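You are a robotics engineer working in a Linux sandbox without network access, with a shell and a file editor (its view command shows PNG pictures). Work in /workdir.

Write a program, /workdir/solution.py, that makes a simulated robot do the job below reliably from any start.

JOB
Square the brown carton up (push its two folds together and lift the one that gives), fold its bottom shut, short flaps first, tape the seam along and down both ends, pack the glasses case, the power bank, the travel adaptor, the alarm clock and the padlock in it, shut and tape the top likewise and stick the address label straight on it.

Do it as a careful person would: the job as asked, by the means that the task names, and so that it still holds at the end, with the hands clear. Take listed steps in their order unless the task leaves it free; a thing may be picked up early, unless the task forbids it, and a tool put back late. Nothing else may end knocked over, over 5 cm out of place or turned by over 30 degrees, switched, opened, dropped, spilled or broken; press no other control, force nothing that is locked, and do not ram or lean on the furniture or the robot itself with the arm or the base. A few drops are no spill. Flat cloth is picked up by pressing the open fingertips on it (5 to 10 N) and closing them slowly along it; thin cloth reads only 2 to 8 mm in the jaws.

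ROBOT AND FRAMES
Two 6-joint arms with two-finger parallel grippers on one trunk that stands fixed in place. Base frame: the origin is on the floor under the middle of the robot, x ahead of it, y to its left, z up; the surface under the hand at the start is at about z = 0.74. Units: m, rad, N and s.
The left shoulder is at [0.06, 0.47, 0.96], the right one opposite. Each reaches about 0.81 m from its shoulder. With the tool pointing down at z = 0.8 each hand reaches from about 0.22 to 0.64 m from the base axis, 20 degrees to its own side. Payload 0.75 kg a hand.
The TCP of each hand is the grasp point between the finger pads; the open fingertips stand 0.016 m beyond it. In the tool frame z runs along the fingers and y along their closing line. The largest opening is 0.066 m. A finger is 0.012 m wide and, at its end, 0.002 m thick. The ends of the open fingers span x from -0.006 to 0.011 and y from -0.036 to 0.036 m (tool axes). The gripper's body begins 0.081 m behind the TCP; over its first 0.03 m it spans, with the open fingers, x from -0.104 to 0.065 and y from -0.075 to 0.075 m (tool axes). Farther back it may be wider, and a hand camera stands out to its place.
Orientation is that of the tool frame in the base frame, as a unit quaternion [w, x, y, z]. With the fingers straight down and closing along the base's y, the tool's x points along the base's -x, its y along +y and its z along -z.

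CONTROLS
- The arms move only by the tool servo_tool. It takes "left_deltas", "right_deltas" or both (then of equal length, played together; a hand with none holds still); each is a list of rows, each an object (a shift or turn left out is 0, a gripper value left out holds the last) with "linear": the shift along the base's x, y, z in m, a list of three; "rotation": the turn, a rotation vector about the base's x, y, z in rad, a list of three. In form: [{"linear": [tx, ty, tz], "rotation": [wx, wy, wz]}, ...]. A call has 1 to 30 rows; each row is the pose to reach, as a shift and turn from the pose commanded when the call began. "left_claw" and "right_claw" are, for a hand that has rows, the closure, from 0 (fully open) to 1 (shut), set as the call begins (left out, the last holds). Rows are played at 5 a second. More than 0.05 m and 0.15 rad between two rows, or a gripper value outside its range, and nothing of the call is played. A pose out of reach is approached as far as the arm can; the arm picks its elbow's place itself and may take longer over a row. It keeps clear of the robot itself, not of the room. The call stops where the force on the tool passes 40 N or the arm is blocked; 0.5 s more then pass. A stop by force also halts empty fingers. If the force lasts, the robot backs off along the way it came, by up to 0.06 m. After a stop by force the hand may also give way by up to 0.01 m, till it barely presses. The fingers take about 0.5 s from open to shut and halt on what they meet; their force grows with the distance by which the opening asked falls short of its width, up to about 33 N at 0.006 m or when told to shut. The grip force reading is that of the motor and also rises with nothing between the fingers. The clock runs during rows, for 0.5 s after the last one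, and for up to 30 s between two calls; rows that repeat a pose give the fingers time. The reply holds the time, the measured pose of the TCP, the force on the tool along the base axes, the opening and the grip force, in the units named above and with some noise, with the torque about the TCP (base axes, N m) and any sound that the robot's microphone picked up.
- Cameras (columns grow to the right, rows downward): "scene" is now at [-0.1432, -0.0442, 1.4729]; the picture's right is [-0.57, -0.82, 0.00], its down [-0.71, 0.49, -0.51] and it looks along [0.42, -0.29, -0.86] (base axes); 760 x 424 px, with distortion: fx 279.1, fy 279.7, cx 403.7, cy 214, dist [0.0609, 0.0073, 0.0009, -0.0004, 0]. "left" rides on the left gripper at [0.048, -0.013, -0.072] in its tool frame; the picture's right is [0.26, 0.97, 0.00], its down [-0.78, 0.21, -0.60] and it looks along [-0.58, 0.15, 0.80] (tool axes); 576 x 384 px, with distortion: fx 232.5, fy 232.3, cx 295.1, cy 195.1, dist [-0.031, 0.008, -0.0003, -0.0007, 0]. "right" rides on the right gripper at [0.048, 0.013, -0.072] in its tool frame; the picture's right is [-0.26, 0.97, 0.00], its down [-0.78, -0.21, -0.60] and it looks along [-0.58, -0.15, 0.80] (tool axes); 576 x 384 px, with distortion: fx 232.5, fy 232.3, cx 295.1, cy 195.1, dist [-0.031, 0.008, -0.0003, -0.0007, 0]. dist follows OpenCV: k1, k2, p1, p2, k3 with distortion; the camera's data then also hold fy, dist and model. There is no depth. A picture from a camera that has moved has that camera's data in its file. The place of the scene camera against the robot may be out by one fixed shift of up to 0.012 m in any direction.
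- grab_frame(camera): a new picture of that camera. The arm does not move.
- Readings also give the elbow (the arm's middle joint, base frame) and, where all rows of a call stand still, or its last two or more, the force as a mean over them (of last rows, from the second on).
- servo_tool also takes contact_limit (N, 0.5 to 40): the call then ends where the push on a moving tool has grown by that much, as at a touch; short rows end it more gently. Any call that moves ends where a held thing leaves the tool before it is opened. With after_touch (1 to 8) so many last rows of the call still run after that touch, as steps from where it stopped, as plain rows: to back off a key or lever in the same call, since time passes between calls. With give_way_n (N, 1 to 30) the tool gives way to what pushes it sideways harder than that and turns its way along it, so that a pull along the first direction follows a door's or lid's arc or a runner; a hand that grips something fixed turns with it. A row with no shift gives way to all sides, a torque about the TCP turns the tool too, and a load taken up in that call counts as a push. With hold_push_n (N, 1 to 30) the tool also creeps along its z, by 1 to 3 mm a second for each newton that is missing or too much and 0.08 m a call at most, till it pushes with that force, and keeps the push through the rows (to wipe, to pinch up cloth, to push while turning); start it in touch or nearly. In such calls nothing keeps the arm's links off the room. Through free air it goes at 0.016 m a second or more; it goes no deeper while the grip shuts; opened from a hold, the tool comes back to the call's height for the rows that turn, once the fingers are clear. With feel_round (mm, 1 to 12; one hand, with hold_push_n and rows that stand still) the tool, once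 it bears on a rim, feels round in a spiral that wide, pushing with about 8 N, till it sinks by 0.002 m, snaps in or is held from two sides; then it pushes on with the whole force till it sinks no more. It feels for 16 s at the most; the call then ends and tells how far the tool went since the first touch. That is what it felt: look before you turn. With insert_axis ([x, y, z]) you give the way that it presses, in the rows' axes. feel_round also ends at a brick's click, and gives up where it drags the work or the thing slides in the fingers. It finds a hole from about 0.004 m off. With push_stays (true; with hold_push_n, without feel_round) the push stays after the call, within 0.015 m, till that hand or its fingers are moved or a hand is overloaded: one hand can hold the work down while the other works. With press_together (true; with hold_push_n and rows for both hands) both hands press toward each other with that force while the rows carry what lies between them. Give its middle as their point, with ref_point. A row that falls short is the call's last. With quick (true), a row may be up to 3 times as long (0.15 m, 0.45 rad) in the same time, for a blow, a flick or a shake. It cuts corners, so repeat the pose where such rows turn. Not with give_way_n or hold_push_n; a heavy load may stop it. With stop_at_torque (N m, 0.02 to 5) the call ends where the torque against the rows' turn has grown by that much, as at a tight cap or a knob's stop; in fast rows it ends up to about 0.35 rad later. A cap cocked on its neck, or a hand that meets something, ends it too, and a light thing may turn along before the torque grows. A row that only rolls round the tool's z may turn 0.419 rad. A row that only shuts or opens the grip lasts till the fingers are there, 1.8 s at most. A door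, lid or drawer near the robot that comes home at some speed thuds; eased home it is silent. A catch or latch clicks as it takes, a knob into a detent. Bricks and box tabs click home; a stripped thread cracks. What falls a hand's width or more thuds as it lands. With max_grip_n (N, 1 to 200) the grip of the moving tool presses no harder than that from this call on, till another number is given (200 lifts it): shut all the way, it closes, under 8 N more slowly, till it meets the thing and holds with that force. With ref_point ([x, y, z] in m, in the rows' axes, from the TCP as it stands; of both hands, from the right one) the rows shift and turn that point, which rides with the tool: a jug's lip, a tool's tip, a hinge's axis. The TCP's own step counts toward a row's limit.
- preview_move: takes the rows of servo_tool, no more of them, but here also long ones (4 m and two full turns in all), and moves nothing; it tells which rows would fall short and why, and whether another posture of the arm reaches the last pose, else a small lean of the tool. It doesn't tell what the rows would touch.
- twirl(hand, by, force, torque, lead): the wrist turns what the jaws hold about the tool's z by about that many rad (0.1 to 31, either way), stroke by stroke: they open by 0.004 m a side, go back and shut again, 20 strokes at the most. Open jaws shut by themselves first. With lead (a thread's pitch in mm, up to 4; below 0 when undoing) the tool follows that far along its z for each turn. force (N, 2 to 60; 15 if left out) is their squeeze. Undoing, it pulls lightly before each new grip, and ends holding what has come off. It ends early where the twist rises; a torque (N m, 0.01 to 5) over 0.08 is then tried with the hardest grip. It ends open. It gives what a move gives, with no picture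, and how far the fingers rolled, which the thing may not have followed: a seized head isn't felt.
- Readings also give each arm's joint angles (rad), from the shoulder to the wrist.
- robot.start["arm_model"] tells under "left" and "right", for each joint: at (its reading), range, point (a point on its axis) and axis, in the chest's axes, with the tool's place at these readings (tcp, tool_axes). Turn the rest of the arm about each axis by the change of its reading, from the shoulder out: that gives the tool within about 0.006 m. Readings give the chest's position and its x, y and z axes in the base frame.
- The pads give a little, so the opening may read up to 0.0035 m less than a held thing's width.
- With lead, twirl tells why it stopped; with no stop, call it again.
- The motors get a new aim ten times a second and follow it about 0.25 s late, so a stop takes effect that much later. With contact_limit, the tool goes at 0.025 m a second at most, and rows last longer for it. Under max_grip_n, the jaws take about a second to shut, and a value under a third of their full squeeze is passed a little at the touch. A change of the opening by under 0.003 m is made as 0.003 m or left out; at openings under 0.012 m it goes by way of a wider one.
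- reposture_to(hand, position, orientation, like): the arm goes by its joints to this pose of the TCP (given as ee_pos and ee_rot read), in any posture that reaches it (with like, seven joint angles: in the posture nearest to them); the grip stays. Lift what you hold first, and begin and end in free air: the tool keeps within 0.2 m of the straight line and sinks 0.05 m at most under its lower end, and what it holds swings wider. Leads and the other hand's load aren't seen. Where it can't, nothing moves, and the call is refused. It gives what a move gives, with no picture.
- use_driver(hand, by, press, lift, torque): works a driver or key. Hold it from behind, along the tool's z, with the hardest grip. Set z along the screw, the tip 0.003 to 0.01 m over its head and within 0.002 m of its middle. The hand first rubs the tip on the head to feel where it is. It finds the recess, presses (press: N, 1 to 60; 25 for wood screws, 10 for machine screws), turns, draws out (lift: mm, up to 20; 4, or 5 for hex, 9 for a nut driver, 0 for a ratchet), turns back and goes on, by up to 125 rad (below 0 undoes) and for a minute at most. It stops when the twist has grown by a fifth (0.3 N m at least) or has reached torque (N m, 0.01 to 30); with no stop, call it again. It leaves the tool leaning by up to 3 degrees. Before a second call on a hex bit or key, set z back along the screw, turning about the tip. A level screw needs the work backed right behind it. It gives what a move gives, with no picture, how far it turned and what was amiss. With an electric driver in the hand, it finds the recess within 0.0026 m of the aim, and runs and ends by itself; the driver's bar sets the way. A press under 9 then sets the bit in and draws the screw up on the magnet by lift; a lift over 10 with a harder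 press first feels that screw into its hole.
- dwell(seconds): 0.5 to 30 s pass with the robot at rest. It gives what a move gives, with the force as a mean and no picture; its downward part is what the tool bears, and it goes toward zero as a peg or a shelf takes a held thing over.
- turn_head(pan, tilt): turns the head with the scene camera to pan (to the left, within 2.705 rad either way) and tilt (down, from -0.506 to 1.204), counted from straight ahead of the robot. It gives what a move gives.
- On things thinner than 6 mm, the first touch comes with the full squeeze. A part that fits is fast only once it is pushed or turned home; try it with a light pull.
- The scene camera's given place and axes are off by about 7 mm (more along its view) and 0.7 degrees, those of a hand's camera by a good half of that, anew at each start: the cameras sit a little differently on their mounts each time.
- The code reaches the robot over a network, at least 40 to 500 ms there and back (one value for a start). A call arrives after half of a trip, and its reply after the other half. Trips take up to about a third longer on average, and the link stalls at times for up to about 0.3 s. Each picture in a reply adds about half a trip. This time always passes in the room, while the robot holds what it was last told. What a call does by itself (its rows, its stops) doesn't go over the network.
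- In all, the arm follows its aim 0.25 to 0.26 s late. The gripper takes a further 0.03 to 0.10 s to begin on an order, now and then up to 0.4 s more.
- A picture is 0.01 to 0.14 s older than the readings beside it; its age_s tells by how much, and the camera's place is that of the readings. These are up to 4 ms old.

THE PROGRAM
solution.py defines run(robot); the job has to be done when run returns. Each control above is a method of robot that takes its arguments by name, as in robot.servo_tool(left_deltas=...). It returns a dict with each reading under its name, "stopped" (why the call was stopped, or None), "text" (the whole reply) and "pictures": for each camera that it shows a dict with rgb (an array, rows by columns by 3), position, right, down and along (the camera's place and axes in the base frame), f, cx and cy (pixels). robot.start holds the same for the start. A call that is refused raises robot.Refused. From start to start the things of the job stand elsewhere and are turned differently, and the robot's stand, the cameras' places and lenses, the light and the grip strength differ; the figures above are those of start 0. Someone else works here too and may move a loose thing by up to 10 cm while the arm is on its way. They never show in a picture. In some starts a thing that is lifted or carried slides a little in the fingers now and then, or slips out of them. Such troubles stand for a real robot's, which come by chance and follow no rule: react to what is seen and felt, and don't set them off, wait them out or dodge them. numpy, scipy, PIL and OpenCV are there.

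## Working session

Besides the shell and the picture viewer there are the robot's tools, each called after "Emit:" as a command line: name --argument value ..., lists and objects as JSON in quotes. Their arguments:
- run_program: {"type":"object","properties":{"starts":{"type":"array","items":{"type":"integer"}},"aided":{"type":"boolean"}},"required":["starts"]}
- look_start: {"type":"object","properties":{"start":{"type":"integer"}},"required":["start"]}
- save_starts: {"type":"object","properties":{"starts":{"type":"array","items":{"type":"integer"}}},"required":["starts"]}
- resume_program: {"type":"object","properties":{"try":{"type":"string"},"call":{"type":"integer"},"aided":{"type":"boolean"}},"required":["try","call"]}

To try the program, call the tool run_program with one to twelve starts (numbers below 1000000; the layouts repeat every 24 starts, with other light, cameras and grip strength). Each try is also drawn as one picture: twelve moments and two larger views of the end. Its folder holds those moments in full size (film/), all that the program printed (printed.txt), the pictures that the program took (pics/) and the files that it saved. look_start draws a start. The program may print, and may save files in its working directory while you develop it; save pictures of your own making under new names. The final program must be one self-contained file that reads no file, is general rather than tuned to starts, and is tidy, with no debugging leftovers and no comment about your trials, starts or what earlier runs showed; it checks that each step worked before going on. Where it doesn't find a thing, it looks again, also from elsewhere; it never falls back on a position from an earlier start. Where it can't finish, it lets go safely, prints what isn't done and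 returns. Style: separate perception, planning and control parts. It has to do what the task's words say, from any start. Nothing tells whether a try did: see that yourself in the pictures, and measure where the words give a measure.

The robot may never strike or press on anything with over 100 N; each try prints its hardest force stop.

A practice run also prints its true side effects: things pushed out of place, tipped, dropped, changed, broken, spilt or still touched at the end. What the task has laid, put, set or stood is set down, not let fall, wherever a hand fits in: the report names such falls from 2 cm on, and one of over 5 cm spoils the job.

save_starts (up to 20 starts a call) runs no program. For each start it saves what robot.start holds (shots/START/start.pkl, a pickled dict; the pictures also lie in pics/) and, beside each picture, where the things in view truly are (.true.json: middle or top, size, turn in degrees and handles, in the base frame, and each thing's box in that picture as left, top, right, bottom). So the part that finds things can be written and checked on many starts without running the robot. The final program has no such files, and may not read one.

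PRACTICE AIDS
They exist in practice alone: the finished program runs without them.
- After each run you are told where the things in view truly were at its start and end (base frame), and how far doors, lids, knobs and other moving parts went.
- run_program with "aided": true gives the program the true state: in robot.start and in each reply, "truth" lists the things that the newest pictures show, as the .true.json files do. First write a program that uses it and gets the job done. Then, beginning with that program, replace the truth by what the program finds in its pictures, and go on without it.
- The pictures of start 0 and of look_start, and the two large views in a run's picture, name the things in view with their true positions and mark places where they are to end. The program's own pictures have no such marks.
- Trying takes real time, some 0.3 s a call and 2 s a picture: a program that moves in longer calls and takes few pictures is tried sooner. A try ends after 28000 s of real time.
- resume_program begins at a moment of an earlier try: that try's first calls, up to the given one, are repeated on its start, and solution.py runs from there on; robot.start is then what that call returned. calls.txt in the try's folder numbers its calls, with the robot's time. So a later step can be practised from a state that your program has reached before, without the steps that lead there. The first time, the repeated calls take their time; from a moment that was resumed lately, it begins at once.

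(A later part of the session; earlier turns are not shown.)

View /workdir/tmp/v.png

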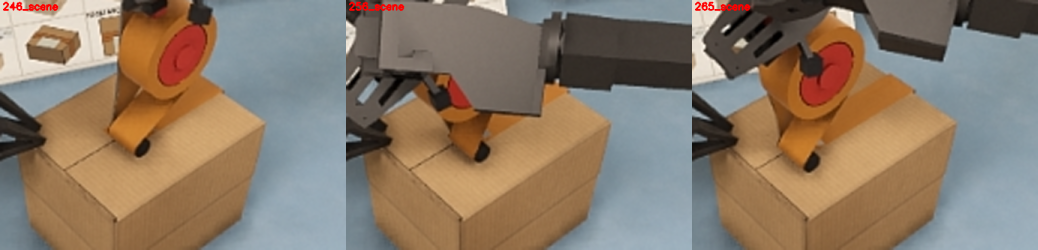

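```bash
cd /workdir; ls; cat dev/lib.py
```

```text
dev
pics
runs
shots
solution.py
start0
tmp
import numpy as np, pickle, os, time, json, cv2
from scipy.spatial.transform import Rotation as Rot
np.set_printoptions(precision=4,suppress=True,linewidth=160)
A=lambda *v: np.array(v,float)
def unit(v): v=np.asarray(v,float); return v/np.linalg.norm(v)
def rv(v): return Rot.from_rotvec(v).as_matrix()
def Rx(a): return rv([a,0,0])
def Ry(a): return rv([0,a,0])
def Rz(a): return rv([0,0,a])
def logR(R): return Rot.from_matrix(R).as_rotvec()
def q_of(R):
    x,y,z,w=Rot.from_matrix(R).as_quat(); return [float(w),float(x),float(y),float(z)]
def R_of(q): return Rot.from_quat([q[1],q[2],q[3],q[0]]).as_matrix()
def frame(z,yhint):
    z=unit(z); y=np.array(yhint,float); y=unit(y-z*(y@z))
    return np.column_stack([np.cross(y,z),y,z])
def framex(z,xhint):
    z=unit(z); x=np.array(xhint,float); x=unit(x-z*(x@z))
    return np.column_stack([x,np.cross(z,x),z])
D=np.radians
SH={'left':A(0.06,0.47,0.96),'right':A(0.06,-0.47,0.96)}
SG={'left':A(-1,1,1,-1,1,-1),'right':A(1,1,1,1,1,1)}
LO=A(-3.05433,-1.81514,0.03491,-3.05433,-1.8326,-3.05433); HI=A(3.05433,1.22173,3.10669,3.05433,2.19911,3.05433)
LT=0.1997
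def fk(h,q,full=False):
    q=np.asarray(q)*SG[h]
    R1=Rz(q[0]); R2=R1@Ry(q[1]); e=SH[h]+R2@A(0.0596,0,0.3); R3=R2@Ry(q[2]); w=e+R3@A(0,0,0.3)
    R4=R3@Rz(q[3]); R5=R4@Ry(q[4]); R=R5@Rz(q[5]); p=w+R@A(0,0,LT)
    if full: return p,R,e,w,[R1,R2,R3,R4,R5]
    return p,R
def ik(h,p,R):
    "all in-range solutions"
    w=p-R[:,2]*LT-SH[h]; q0=np.arctan2(w[1],w[0]); r=np.hypot(w[0],w[1]); d=np.hypot(r,w[2])
    L1=np.hypot(0.0596,0.3); a=np.arctan2(0.0596,0.3)
    c=(d*d-L1*L1-0.09)/(2*L1*0.3)
    if abs(c)>1: return []
    b=np.arccos(c); q2=b+a; q1=np.arctan2(r,w[2])-np.arctan2(0.3*np.sin(b),L1+0.3*np.cos(b))-a
    M=(Rz(q0)@Ry(q1+q2)).T@R
    out=[]
    for s in (1,-1):
        q4=s*np.arccos(np.clip(M[2,2],-1,1)); q3=np.arctan2(s*M[1,2],s*M[0,2]); q5=np.arctan2(s*M[2,1],-s*M[2,0])
        q=A(q0,q1,q2,q3,q4,q5)*SG[h]
        if np.all(q>LO) and np.all(q<HI): out.append(q)
    return out
def q7(q): return [float(x) for x in (q[0],q[1],0,q[2],q[3],q[4],q[5])]
def q6(q): return A(q[0],q[1],q[3],q[4],q[5],q[6])
def jaxes(h,q):
    p,R,e,w,Rs=fk(h,q,True); s=SG[h]
    ax=[A(0,0,1),Rs[0][:,1],Rs[1][:,1],Rs[2][:,2],Rs[3][:,1],R[:,2]]; pt=[SH[h],SH[h],e,w,w,w]
    return p,R,e,w,np.array([a*x for a,x in zip(ax,s)]),np.array(pt)
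def gtorque(h,q,load=None):
    p,R,e,w,ax,pt=jaxes(h,q)
    ms=[(0.8,SH[h]+(e-SH[h])*0.7,2),(0.32,e+(w-e)*0.35,3),(0.41,e+(w-e)*0.83,4),(0.115,w+R[:,2]*0.047,5),(0.55,w+R@A(-0.012,0,0.1),6)]
    if load: ms.append((load[0],p+R@load[1],6))
    t=np.zeros(6)
    for m,c,n in ms: t[:n]+=(np.cross(c-pt[:n],A(0,0,-9.81*m))*ax[:n]).sum(1)
    return t
SAG=A(0.011,0.003,0.0026,0.013,0.013,0.03); COMP=A(0.011,0.0038,0.0044,0.013,0.013,0.096)
def near(h,p,R,q):
    s=ik(h,p,R)
    if not s: raise ValueError(f'no ik {h} {p} {R[:,2]}')
    return min(s,key=lambda x:np.abs(x-q).sum())
def branch(k,poses,q0):
    best=[]
    for q in ik(k,*poses[0]):
        qq=q; m=9
        for (p0,R0),(p1,R1) in zip(poses,poses[1:]):
            for f in np.linspace(0,1,9)[1:]:
                S=ik(k,p0+f*(p1-p0),rv(f*logR(R1@R0.T))@R0)
                q2=min(S,key=lambda x:np.abs(x-qq).sum()) if S else qq+9
                m=min(m,(q2-LO).min(),(HI-q2).min(),1.2-np.abs(q2-qq).max()); qq=q2
        best.append((min(m,0.15)-0.001*np.abs(q-q0).sum(),q))
    if not best: raise ValueError(f'no ik {k} {poses[0]}')
    m,q=max(best,key=lambda x:x[0])
    if m<0: import sys; sys.stderr.write(f'no clean branch {k} {m}\n')
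    return q
OFF14={'right':D([-1.38,-0.1,0.1,4.5,-0.42,-0.15]),'left':D([-0.05,0.05,-0.35,-0.34,0.67,-2.4])}
MOUNT14={'right':np.r_[D([-0.41,-0.37,0.13]),0.0047,0.0001,-0.0033],'left':np.r_[D([-0.14,-0.25,0.33]),0,-0.0003,0.0044]}
class Hand: pass
class Bot:
    def __init__(s,robot,state=None):
        s.r=robot; s.h={k:Hand() for k in SH}; s.n=0; s.truth={}; s.log=[]; s.clock=0; s.vars={}
        for k in SH: s.h[k].off=OFF14[k]
        if state: s.load(state)
        else:
            s.take(robot.start)
            for k,h in s.h.items():
                h.cp,h.cR=h.rp.copy(),h.rR.copy(); h.dp,h.dR=h.p,h.R; h.dq=h.q+h.off; h.dir=np.zeros(6); h.load=None
    def load(s,state):
        d=pickle.load(open(state,'rb')); s.n=d['n']; s.truth=d['truth']; s.vars=d['vars']; s.clock=d['clock']
        for k in SH: s.h[k].__dict__.update(d[k])
    def save(s):
        os.makedirs('st',exist_ok=True)
        pickle.dump({'n':s.n,'truth':s.truth,'vars':s.vars,'clock':s.clock,**{k:s.h[k].__dict__ for k in SH}},open(f'st/{s.n}.pkl','wb'))
    def take(s,r):
        for t in r.get('truth',[]): s.truth[t['name']]=dict(t,n=s.n)
        s.last=r
        if 'left_ee_pos' not in r: return
        s.clock=r['clock']
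        for k,h in s.h.items():
            h.q=q6(r[k+'_joint angles']); h.rp=A(*r[k+'_ee_pos']); h.rR=R_of(r[k+'_ee_rot']); p0,R0=fk(k,h.q); h.p,h.R=fk(k,h.q+h.off); h.p=h.p+h.rp-p0; h.f=A(*r[k+'_wrist_force']); h.t=A(*r[k+'_ft_torque'])
            h.open=r[k+'_opening']; h.grip=r[k+'_gripper_force']
    def call(s,name,**kw):
        s.n+=1
        try: r=getattr(s.r,name)(**kw)
        except s.r.Refused as e:
            print('REFUSED',name,e); s.save(); raise
        s.take(r); return r
    def show(s,hs,tag=''):
        for k in hs:
            h=s.h[k]; print(f'[{s.n} t={s.clock}] {tag} {k[0]} p={h.p.round(3)} err={((h.p-h.dp)*1000).round(1)} rerr={np.degrees(logR(h.R@h.dR.T)).round(1)} f={h.f} op={h.open} g={h.grip}'+(f' STOP {s.last["stopped"]}' if s.last.get('stopped') else ''))
        for l in s.last['text'].split('\n'):
            if not l.startswith(('stops so far','clock','left_','right_','chest','head','left joints','right joints')): print('   >>',l)
    def aim(s,k,p,R,q=None):
        h=s.h[k]; q=near(k,p,R,h.dq) if q is None else q
        h.dir=np.clip(h.dir+(q-h.dq)/0.003,-1,1); h.dq=q; h.dp,h.dR=p,R
        g=gtorque(k,q,h.load); fr=A(2,5+1.3*abs(g[1]),3+1.3*abs(g[2]),3,3,3)*1e-3*0.85
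        g0=gtorque(k,q); qc=q-h.off-SAG*g0-COMP*(g-g0)+fr*h.dir
        F=getattr(h,'F',None)
        if F is not None:
            h.Fn=getattr(h,'Fn',np.zeros(3)); d=F-h.Fn; h.Fn=h.Fn+d*min(1,getattr(h,'Frate',2.5)/(np.linalg.norm(d)+1e-9))
            _,_,_,_,ax,pt=jaxes(k,q); qc=qc+COMP*(np.cross(p+R@getattr(h,'Fat',np.zeros(3))-pt,h.Fn)*ax).sum(1)
        return qc
    def jump(s,k,p,R,like=None,then=[]):
        p=A(*p); h=s.h[k]
        if then: like=branch(k,[(p,R)]+then,h.dq)
        qc=s.aim(k,p,R,like); cp,cR=fk(k,qc)
        r=s.call('reposture_to',hand=k,position=cp.tolist(),orientation=q_of(cR),like=q7(qc))
        h.cp,h.cR=cp,cR; s.show([k],'jump'); s.save(); return r
    def glide(s,k,p,R,like=None,then=[],v=0.15,w=0.6):
        h=s.h[k]; q=branch(k,[(p,R)]+then,h.dq) if then else near(k,p,R,h.dq if like is None else like); q0=h.dq
        P=[fk(k,q0+t*(q-q0)) for t in np.linspace(0,1,41)]
        T=max(max(np.linalg.norm(a[0]-c[0])/v,np.linalg.norm(logR(a[1]@c[1].T))/w) for a,c in zip(P,P[1:]))*40
        n=int(np.ceil(max(T,np.abs(q-q0).max()/0.8)/0.2))
        r=s.rows({k:[fk(k,q0+t*(q-q0)) for t in np.linspace(0,1,n+1)[1:]]}); print('   glide dq',np.degrees(h.q+h.off-q).round(1)); return r
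    def rows(s,paths,claw={},quiet=False,**kw):
        "paths: hand -> list of poses (one per row)"
        n=max(len(v) for v in paths.values())
        for i in range(0,n,30):
            a=dict(kw)
            for k,v in paths.items():
                h=s.h[k]; v=[fk(k,s.aim(k,A(*p),R)) for p,R in (v+[v[-1]]*(n-len(v)))[i:i+30]]
                a[k+'_deltas']=[{'linear':(p-h.cp).tolist(),'rotation':logR(R@h.cR.T).tolist()} for p,R in v]
                if k in claw and i==0: a[k+'_claw']=float(claw[k])
                h.np_,h.nR=v[-1]
            r=s.call('servo_tool',**a)
            for k in paths: h=s.h[k]; h.cp,h.cR=A(*h.np_),h.nR
            if not quiet or r['stopped']: s.show(paths,'rows')
            if r['stopped']:
                for k in paths:
                    h=s.h[k]; h.dp,h.dR,h.dq=h.p,h.R,h.q+h.off; h.dir=np.zeros(6); h.cp,h.cR=h.rp,h.rR; h.Fn=np.zeros(3)
            s.save()
            if r['stopped']: break
        return r
    def move(s,left=None,right=None,v=0.15,w=0.6,claw={},**kw):
        "each hand: a pose or list of way poses; (p,None) keeps the turn"
        W={k:(x if isinstance(x,list) else [x]) for k,x in (('left',left),('right',right)) if x is not None}
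        m=max(len(x) for x in W.values()); cur={k:(s.h[k].dp,s.h[k].dR) for k in W}
        dense={k:[cur[k]] for k in W}; T=[0]
        for j in range(m):
            t=1e-4
            for k in W:
                p,R=W[k][min(j,len(W[k])-1)]; p0,R0=dense[k][-1]
                p=p0 if p is None else A(*p); R=R0 if R is None else R
                dense[k].append((p,R)); t=max(t,np.linalg.norm(p-p0)/v,np.linalg.norm(logR(R@R0.T))/w)
            T.append(T[-1]+t)
        n=max(1,int(np.ceil(T[-1]/0.2))); paths={k:[] for k in W}
        for t in np.linspace(0,T[-1],n+1)[1:]:
            j=min(np.searchsorted(T,t),m); f=(t-T[j-1])/(T[j]-T[j-1])
            for k in W:
                (p0,R0),(p1,R1)=dense[k][j-1],dense[k][j]
                paths[k].append((p0+f*(p1-p0),rv(f*logR(R1@R0.T))@R0))
        return s.rows(paths,claw,**kw)
    def grip(s,k,c,n=3,**kw):
        h=s.h[k]; return s.rows({k:[(h.dp,h.dR)]*n},{k:c},**kw)
    def pic(s,c,tag=None):
        r=s.call('grab_frame',camera=c); s.save(); p=dict(r['pictures'][c])
        if c in SH:
            h=s.h[c]; p0,R0=fk(c,h.q); p1,R1=fk(c,h.q+h.off); m=MOUNT14[c]; Q=R1@rv(m[:3])@R0.T; p['raw']={a:p[a] for a in('position','right','down','along')}
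            p['position']=p1+R1@(R0.T@(p['position']-p0)+m[3:])
            for a in('right','down','along'): p[a]=Q@p[a]
        os.makedirs('my',exist_ok=True)
        name=f'my/{s.n:03d}_{c}'+(f'_{tag}' if tag else '')
        cv2.imwrite(name+'.png',p['rgb'][:,:,::-1]); pickle.dump({'pic':p,'truth':r.get('truth'),'hands':{k:dict(s.h[k].__dict__) for k in SH}},open(name+'.pkl','wb'))
        return p
    def head(s,pan,tilt):
        s.call('turn_head',pan=pan,tilt=tilt); s.save()
    def wait(s,t):
        s.call('dwell',seconds=t); s.save()
    def carton(s,*only):
        out=[]; o2=[]
        for n,t in s.truth.items():
            if t['n']!=s.n: continue
            if 'now' in t: out.append(f"{n.replace('brown carton ','').replace(' flap','').replace(' wall','').replace(' bottom','B').replace(' top','T')}={t['now']:g}")
            elif n=='brown carton' or any(o in n for o in only) or ('tape' in n and 'gun' not in n): o2.append(f"{n.split()[-1]} {t.get('centre',t.get('top'))} yaw {t.get('yaw')} tilt {t.get('tilt')}")
        print('    T',' '.join(sorted(out)),'|','; '.join(o2))
    def see(s,c='scene',*only):
        s.pic(c); s.carton(*only)
def project(pic,P):
    P=np.atleast_2d(P)-pic['position']; x=P@pic['right']; y=P@pic['down']; z=P@pic['along']; x=x/z; y=y/z
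    k1,k2,p1,p2,k3=pic['dist']; r2=x*x+y*y; g=1+k1*r2+k2*r2*r2+k3*r2**3
    return np.stack([pic['cx']+pic['f']*(x*g+2*p1*x*y+p2*(r2+2*x*x)),pic['cy']+pic['fy']*(y*g+p1*(r2+2*y*y)+2*p2*x*y)],1)
def rays(pic,uv):
    K=np.array([[pic['f'],0,pic['cx']],[0,pic['fy'],pic['cy']],[0,0,1]])
    n=cv2.undistortPoints(np.asarray(uv,float).reshape(-1,1,2),K,np.asarray(pic['dist'],float)).reshape(-1,2)
    return n[:,:1]*pic['right']+n[:,1:]*pic['down']+pic['along']
def onz(pic,uv,z):
    d=rays(pic,uv); return pic['position']+d*((z-pic['position'][2])/d[:,2])[:,None]
def planeview(pic,o,ex,ey,rx,ry,res=0.0005,grid=0.02):
    xs=np.arange(rx[0],rx[1],res); ys=np.arange(ry[0],ry[1],res); X,Y=np.meshgrid(xs,ys)
    uv=project(pic,o+X.reshape(-1,1)*ex+Y.reshape(-1,1)*ey).astype(np.float32).reshape(*X.shape,2)
    im=cv2.remap(np.ascontiguousarray(pic['rgb'][:,:,::-1]),uv[...,0],uv[...,1],cv2.INTER_CUBIC)
    if grid:
        g=im.copy()
        for v in np.arange(np.ceil(rx[0]/grid),rx[1]/grid)*grid:
            u=int(round((v-rx[0])/res)); cv2.line(g,(u,0),(u,im.shape[0]),(0,255,255),1); cv2.putText(im,f'{v*100:.0f}',(u+2,10),0,0.38,(0,0,255),1)
        for v in np.arange(np.ceil(ry[0]/grid),ry[1]/grid)*grid:
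            u=int(round((v-ry[0])/res)); cv2.line(g,(0,u),(im.shape[1],u),(0,255,255),1); cv2.putText(im,f'{v*100:.0f}',(0,u-2),0,0.38,(0,0,255),1)
        im=cv2.addWeighted(im,0.75,g,0.25,0)
    return im

def begin(robot,state=None):
    import sys,glob
    sys.stdout=open('log.txt','w',buffering=1)
    if state: state=glob.glob(f'/workdir/runs/{state[0]:03d}_*/st/{state[1]}.pkl')[0]
    return Bot(robot,state)
DOWN=frame([0,0,-1],[0,1,0])
TIP=A(0.0037,0,0.016); Z=A(0,0,1)
def at(p,R,t=TIP): return (p-R@t,R)
def aimz(head,pitch): return A(np.cos(D(head))*np.cos(D(pitch)),np.sin(D(head))*np.cos(D(pitch)),-np.sin(D(pitch)))
def tool(head,pitch,roll=0):
    "z heading/pitch below horizontal; roll 0: closing axis level, D405 up"
    return Rz(D(head))@Ry(D(90+pitch))@Rz(D(roll))
def boxpose(b,z):
    t=b.truth['brown carton']; w=t['yaw']+90
    Y=Rz(D(w)); c=A(*t['centre'])+Y[:,0]*0.0995; c[2]=z; return c,w
```

```bash
cd /workdir; cat dev/gun.py dev/steps.py; cat solution.py
```

```text
from lib import *
RHO=A(0.143,-0.048,0)
class Gun:
    def __init__(s,g=A(-0.05,-0.017,-0.007),lean=10,roll=0): s.g=g; s.R=tool(0,90-lean,roll)
    def hand(s,pt,Q,ref=RHO): return (pt+Q@(s.g-ref),Q@s.R)
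def Qt(Y,th):
    W,U=Y[:,0],Y[:,1]; x=np.sin(D(th))*U-np.cos(D(th))*Z; return np.column_stack([x,np.cross(-W,x),-W])
def drawgun(pic,p,R,G):
    im=np.ascontiguousarray(pic['rgb'][:,:,::-1]); Q=R@G.R.T; P=p-Q@G.g; t=np.linspace(0,2*np.pi,60)
    def poly(L,c): cv2.polylines(im,[np.int32(project(pic,P+np.array(L)@Q.T)*16)],True,c,1,cv2.LINE_AA,4)
    for c,r in(((0.040,0.011),0.053),((0.143,-0.048),0.012)):
        poly([(c[0]+r*np.cos(a),c[1]+r*np.sin(a),0.026) for a in t],(0,255,0))
    return im
from gun import *
def close(b,ztop,pose=None):
    HL,HR=b.h['left'],b.h['right']; S={}
    def look():
        b.see(); c,w=pose(b) if pose else boxpose(b,ztop); Y=Rz(D(w)); S.update(c=c,Y=Y,W=Y[:,0],U=Y[:,1]); print(c,w); return c,Y,Y[:,0],Y[:,1]
    c,Y,W,U=look()
    def flap(sg,a,r,out=0):
        a=D(a); return c+U*sg*0.1267-Z*0.0035+r*(-sg*np.sin(a)*U+np.cos(a)*Z)+(0.0018+out)*(sg*np.cos(a)*U+np.sin(a)*Z)
    def ns(sg,a): a=D(a); return -(sg*np.cos(a)*U+np.sin(a)*Z)
    def P(sg,a,out=0): return at(flap(sg,a,0.06,out+0.003),Y@tool(-90*sg,np.interp(a,(0,90,125),(35,45,53)),0))
    b.jump('left',*P(1,0,0.04),then=[P(1,122)]); b.jump('right',*P(-1,0,0.04),then=[P(-1,122)])
    b.move(left=P(1,0),right=P(-1,0),v=0.05)
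    for a in (8,20,40,60,80,100,122):
        HL.F=ns(1,a)*6; HR.F=ns(-1,a)*6; b.move(left=P(1,a),right=P(-1,a),v=0.05)
    b.wait(5); b.see(); HL.F=HR.F=Z*0
    b.move(left=[P(1,95),P(1,70),P(1,70,0.03)],right=[P(-1,95),P(-1,70),P(-1,70,0.03)],v=0.06)
    b.move(left=(HL.dp+Z*0.03+U*0.11,None),right=(HR.dp+Z*0.08,None),claw={'left':0.4},v=0.08)
    c,Y,W,U=look()
    def FK(h): return at(c-W*0.005+Z*(h-0.0017),Y@tool(0,76,0))
    b.jump('right',*FK(0.11),then=[FK(0)]); b.move(right=FK(0.045),v=0.06); b.pic('right'); HR.F=-Z*5; b.move(right=FK(-0.008),v=0.03); b.pic('right')
    c,Y,W,U=look()
    def lf(sg,a,r,out): a=D(a); return c+W*sg*0.0995+r*(-sg*np.sin(a)*W+np.cos(a)*Z)+(0.0018+out)*(sg*np.cos(a)*W+np.sin(a)*Z)
    def nf(sg,a): a=D(a); return -(sg*np.cos(a)*W+np.sin(a)*Z)
    def FL(sg,a,u=0.10): return at(lf(sg,a,0.08,-0.0017)+U*(u+0.003),rv(-U*sg*D(a))@Y@tool(-90,15,0))
    def FF(sg,a,t): return nf(sg,a)*6+(sg*np.sin(D(a))*W-np.cos(D(a))*Z)*t*np.cos(D(a))
    def pinch(sg):
        b.jump('left',*FL(sg,0,0.165),then=[FL(sg,0),FL(sg,40),FL(sg,78)]); b.move(left=FL(sg,0,0.15),claw={'left':0.4}); b.move(left=FL(sg,0),v=0.05)
        b.grip('left',1,6,max_grip_n=20)
    pinch(1)
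    for a in (10,22,35,48): HL.F=FF(1,a,9); b.move(left=FL(1,a),v=0.03)
    HR.F=Z*0; b.move(right=[(HR.dp+Z*0.05,None),(HR.dp+Z*0.14-W*0.03,None),(HR.dp+Z*0.14-W*0.03-U*0.1,None)],v=0.08); b.see()
    HL.F=FF(1,78,8); b.move(left=[FL(1,64),FL(1,78)],v=0.03); b.wait(4)
    HL.F=nf(1,78)*3; b.grip('left',0.75,3); HL.F=Z*0; b.move(left=[FL(1,60),FL(1,45),FL(1,45,0.165)],v=0.05); c,Y,W,U=look()
    pinch(-1); HL.F=-Z*12; b.grip('left',1,4)
    for a in (10,22,35,55,78): HL.F=FF(-1,a,13); b.move(left=FL(-1,a),v=0.03)
    c,Y,W,U=look()
    def FR(a,out=0): return at(lf(-1,a,0.06,out+0.003)-U*0.02,Y@tool(0,60,0))
    p,R=FR(78,0.05); b.jump('right',p+Z*0.04,R,then=[FR(90)]); b.move(right=[(p,R),FR(78)],v=0.06); HR.F=nf(-1,78)*5; b.grip('right',0,3)
    HL.F=Z*0; b.grip('left',0.75,3); b.move(left=FL(-1,78,0.17),v=0.05)
    HR.F=-Z*15; b.move(right=FR(90),v=0.015); c,Y,W,U=look()
    def HS(a,out=0): return at(lf(1,a,np.interp(a,(40,90),(0.075,0.066)),out+0.003)+U*0.09-W*0.0335,Y@tool(-90,45,0))
    p,R=HS(37,0.025); b.jump('left',p+U*0.06+Z*0.02,R,then=[HS(90)]); b.move(left=(p,R),claw={'left':0}); b.move(left=HS(37),v=0.04)
    for a in (55,72,90): HL.F=nf(1,a)*6-Z*1.5; b.move(left=HS(a),v=0.04)
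    HL.F=-Z*20; b.grip('left',0,6); HR.F=Z*0; b.move(right=(HR.dp+Z*0.1-W*0.05,None),v=0.06); look()
    b.jump('right',A(0.4,-0.55,0.98),DOWN)
def gunpick(b,P,yaw,lean=44):
    HR=b.h['right']; Q=Rz(D(yaw)); G=Gun(A(-0.037,-0.017,-0.007),lean,180); O=np.zeros(3)
    p,R=G.hand(P,Q,O)
    q=min(ik('right',p,R),key=lambda q:abs(q[3]-1.5)+abs(q[5]-1.2)); up=p-R[:,2]*0.03+Z*0.06
    b.jump('right',up+Z*0.05,R,like=near('right',up+Z*0.05,R,q)); b.move(right=(up,R),claw={'right':0}); b.pic('right')
    b.move(right=[(p-R[:,2]*0.03,R),(p,R)],v=0.05); b.grip('right',1,6,max_grip_n=200); b.pic('right')
    HR.load=(0.37,G.R.T@(A(0.03,0,0)-G.g)); b.move(right=(p+Z*0.12,R),v=0.1); b.pic('right'); b.see('scene','gun')
    return G
def tape(b,G,c,w,N=6.5,skip=False):
    HL,HR=b.h['left'],b.h['right']; Y=Rz(D(w)); W,U=Y[:,0],Y[:,1]; RH=G.R.T@(RHO-G.g); HR.Fat=RH; off=np.zeros(3)
    def T(u,z,th): return G.hand(c+off+U*u+Z*z,Qt(Y,th))
    def where(): r=HR.p+HR.R@RH-c; print('      roller u,w,z',(A(r@U,r@W,r[2])*1000).round(0),'tz',round(HR.t@HR.R[:,2],2),HR.open); return r
    def go(u,z,th,F,v=0.04,L=None):
        HR.F=F
        if L is None: b.move(right=T(u,z,th),v=v,w=0.35,quiet=True)
        else: HL.F=L; b.move(right=T(u,z,th),left=(None,None),v=v,w=0.35,quiet=True)
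        for l in b.last['text'].split('\n'):
            if 'heard' in l or 'leant' in l: print('   >>',l)
        print(b.n,end=''); return where()
    if skip=='tools': return T,go
    if not skip:
        b.glide('right',*T(-0.2,-0.03,55),like=D([-24,34,85,77,73,-55])); where(); b.see('scene','gun'); b.pic('right')
        go(-0.152,-0.05,55,Z*0); go(-0.1405,-0.05,55,U*N,0.01); r=go(-0.1405,-0.049,55,U*N,0.002); off+=U*np.clip(r@U+0.1405,-0.008,0.008)
        go(-0.1405,-0.028,53,U*N+Z); go(-0.1405,-0.008,45,U*N+Z); b.see('scene','gun')
        go(-0.140,0.006,32,U*3+Z); go(-0.132,0.013,20,U*2.5); go(-0.12,0.012,8,U*1.5-Z*2.5); go(-0.11,0.012,0,U*1.5-Z*N); r=go(-0.09,0.012,-6,U*1.5-Z*N); off+=Z*np.clip(r[2]-0.012,-0.006,0.006); b.see('scene','gun'); b.pic('left')
        go(-0.04,0.012,-9,U*1.5-Z*N); go(0.02,0.012,-12,U*1.5-Z*N); b.see('scene','gun'); b.pic('left')
        HL.F=Z*0; b.grip('left',0,8)
        p,R=at(c+U*0.108+W*0.078+Z*0.002,Y@tool(-112,28,0))
        b.move(left=[(HL.dp+Z*0.025+U*0.01,None),(p+Z*0.02,R),(p,R)],claw={'left':0.65},v=0.06); HL.F=-Z*24; b.grip('left',0.65,10); b.see('scene','gun'); b.pic('left')
    go(0.06,0.012,-18,U*1.5-Z*N,0.025); go(0.09,0.012,-26,U*1.5-Z*N,0.025); go(0.117,0.012,-33,U-Z*N,0.02)
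    go(0.12,0.012,-45,-Z*2); go(0.136,0.012,-60,Z*0); go(0.143,-0.002,-63,Z*0,0.02,-Z*24+U*2); go(0.141,-0.012,-63,-U*2,0.02,-Z*24+U*4)
    for f in (5,7,9,11,13):
        go(0.1405,-0.012-f*0.0001,-63,-U*f-Z*1.5,0.0004)
        if 'heard: rip' in b.last['text']: break
    b.see('scene','gun')
    for z in (-0.024,-0.036,-0.048,-0.058): go(0.1405,z,-63,-U*(f+2)-Z*1.5,0.02)
    b.see('scene','gun')
    for th in range(-45,-15,7):
        go(0.1405,-0.052,th,-U*3.5,0.06,-Z*24+U*2)
        if 'snap' in b.last['text']: break
    go(0.175,-0.045,th,Z*0,L=-Z*20); b.move(right=[T(0.175,0.06,-35),T(-0.1,0.08,0),T(-0.25,0.08,30)],v=0.12); HL.F=Z*0; b.grip('left',0.65,8)
    b.move(left=[(HL.dp+Z*0.04+U*0.03,None),(c+U*0.23+Z*0.06,Y@tool(-90,25,0))]); b.pic('left'); b.see('scene','gun')
import sys; sys.path.insert(0,'/workdir/dev')
from steps import *
def run(robot):
    b=begin(robot,(65,234)); HL,HR=b.h['left'],b.h['right']
    G=Gun(A(-0.037,-0.017,-0.007),50,180); Y=Rz(D(23)); U=Y[:,1]
    T,go=tape(b,G,A(0.4416,-0.245,0.9345),23,skip='tools')
    HL.F=-Z*14; b.grip('left',0.65,5)
    def scan(u,cases):
        HR.F=-Z*0.5; b.grip('right',1,4,quiet=True); go(u-0.008,0.012,cases[0][0],-Z*0.5)
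        for th,f in cases:
            print('th',th,f); HR.F=-Z*f; b.move(right=[T(u-0.008,0.012,th),T(u+0.005,0.012,th),T(u-0.008,0.012,th)],v=0.015,w=0.3,quiet=True)
            h=[l for l in b.last['text'].split('\n') if 'heard' in l]
            if h: print(h); break
        b.see()
    scan(0.032,[(t,6) for t in (25,21,17,13,9,5,1,-5)])
    scan(0.054,[(t,6) for t in (-60,-56,-52,-48,-44,-40,-35)])
    scan(0.076,[(-20,f) for f in (1,2,3,4,5,6)])
```

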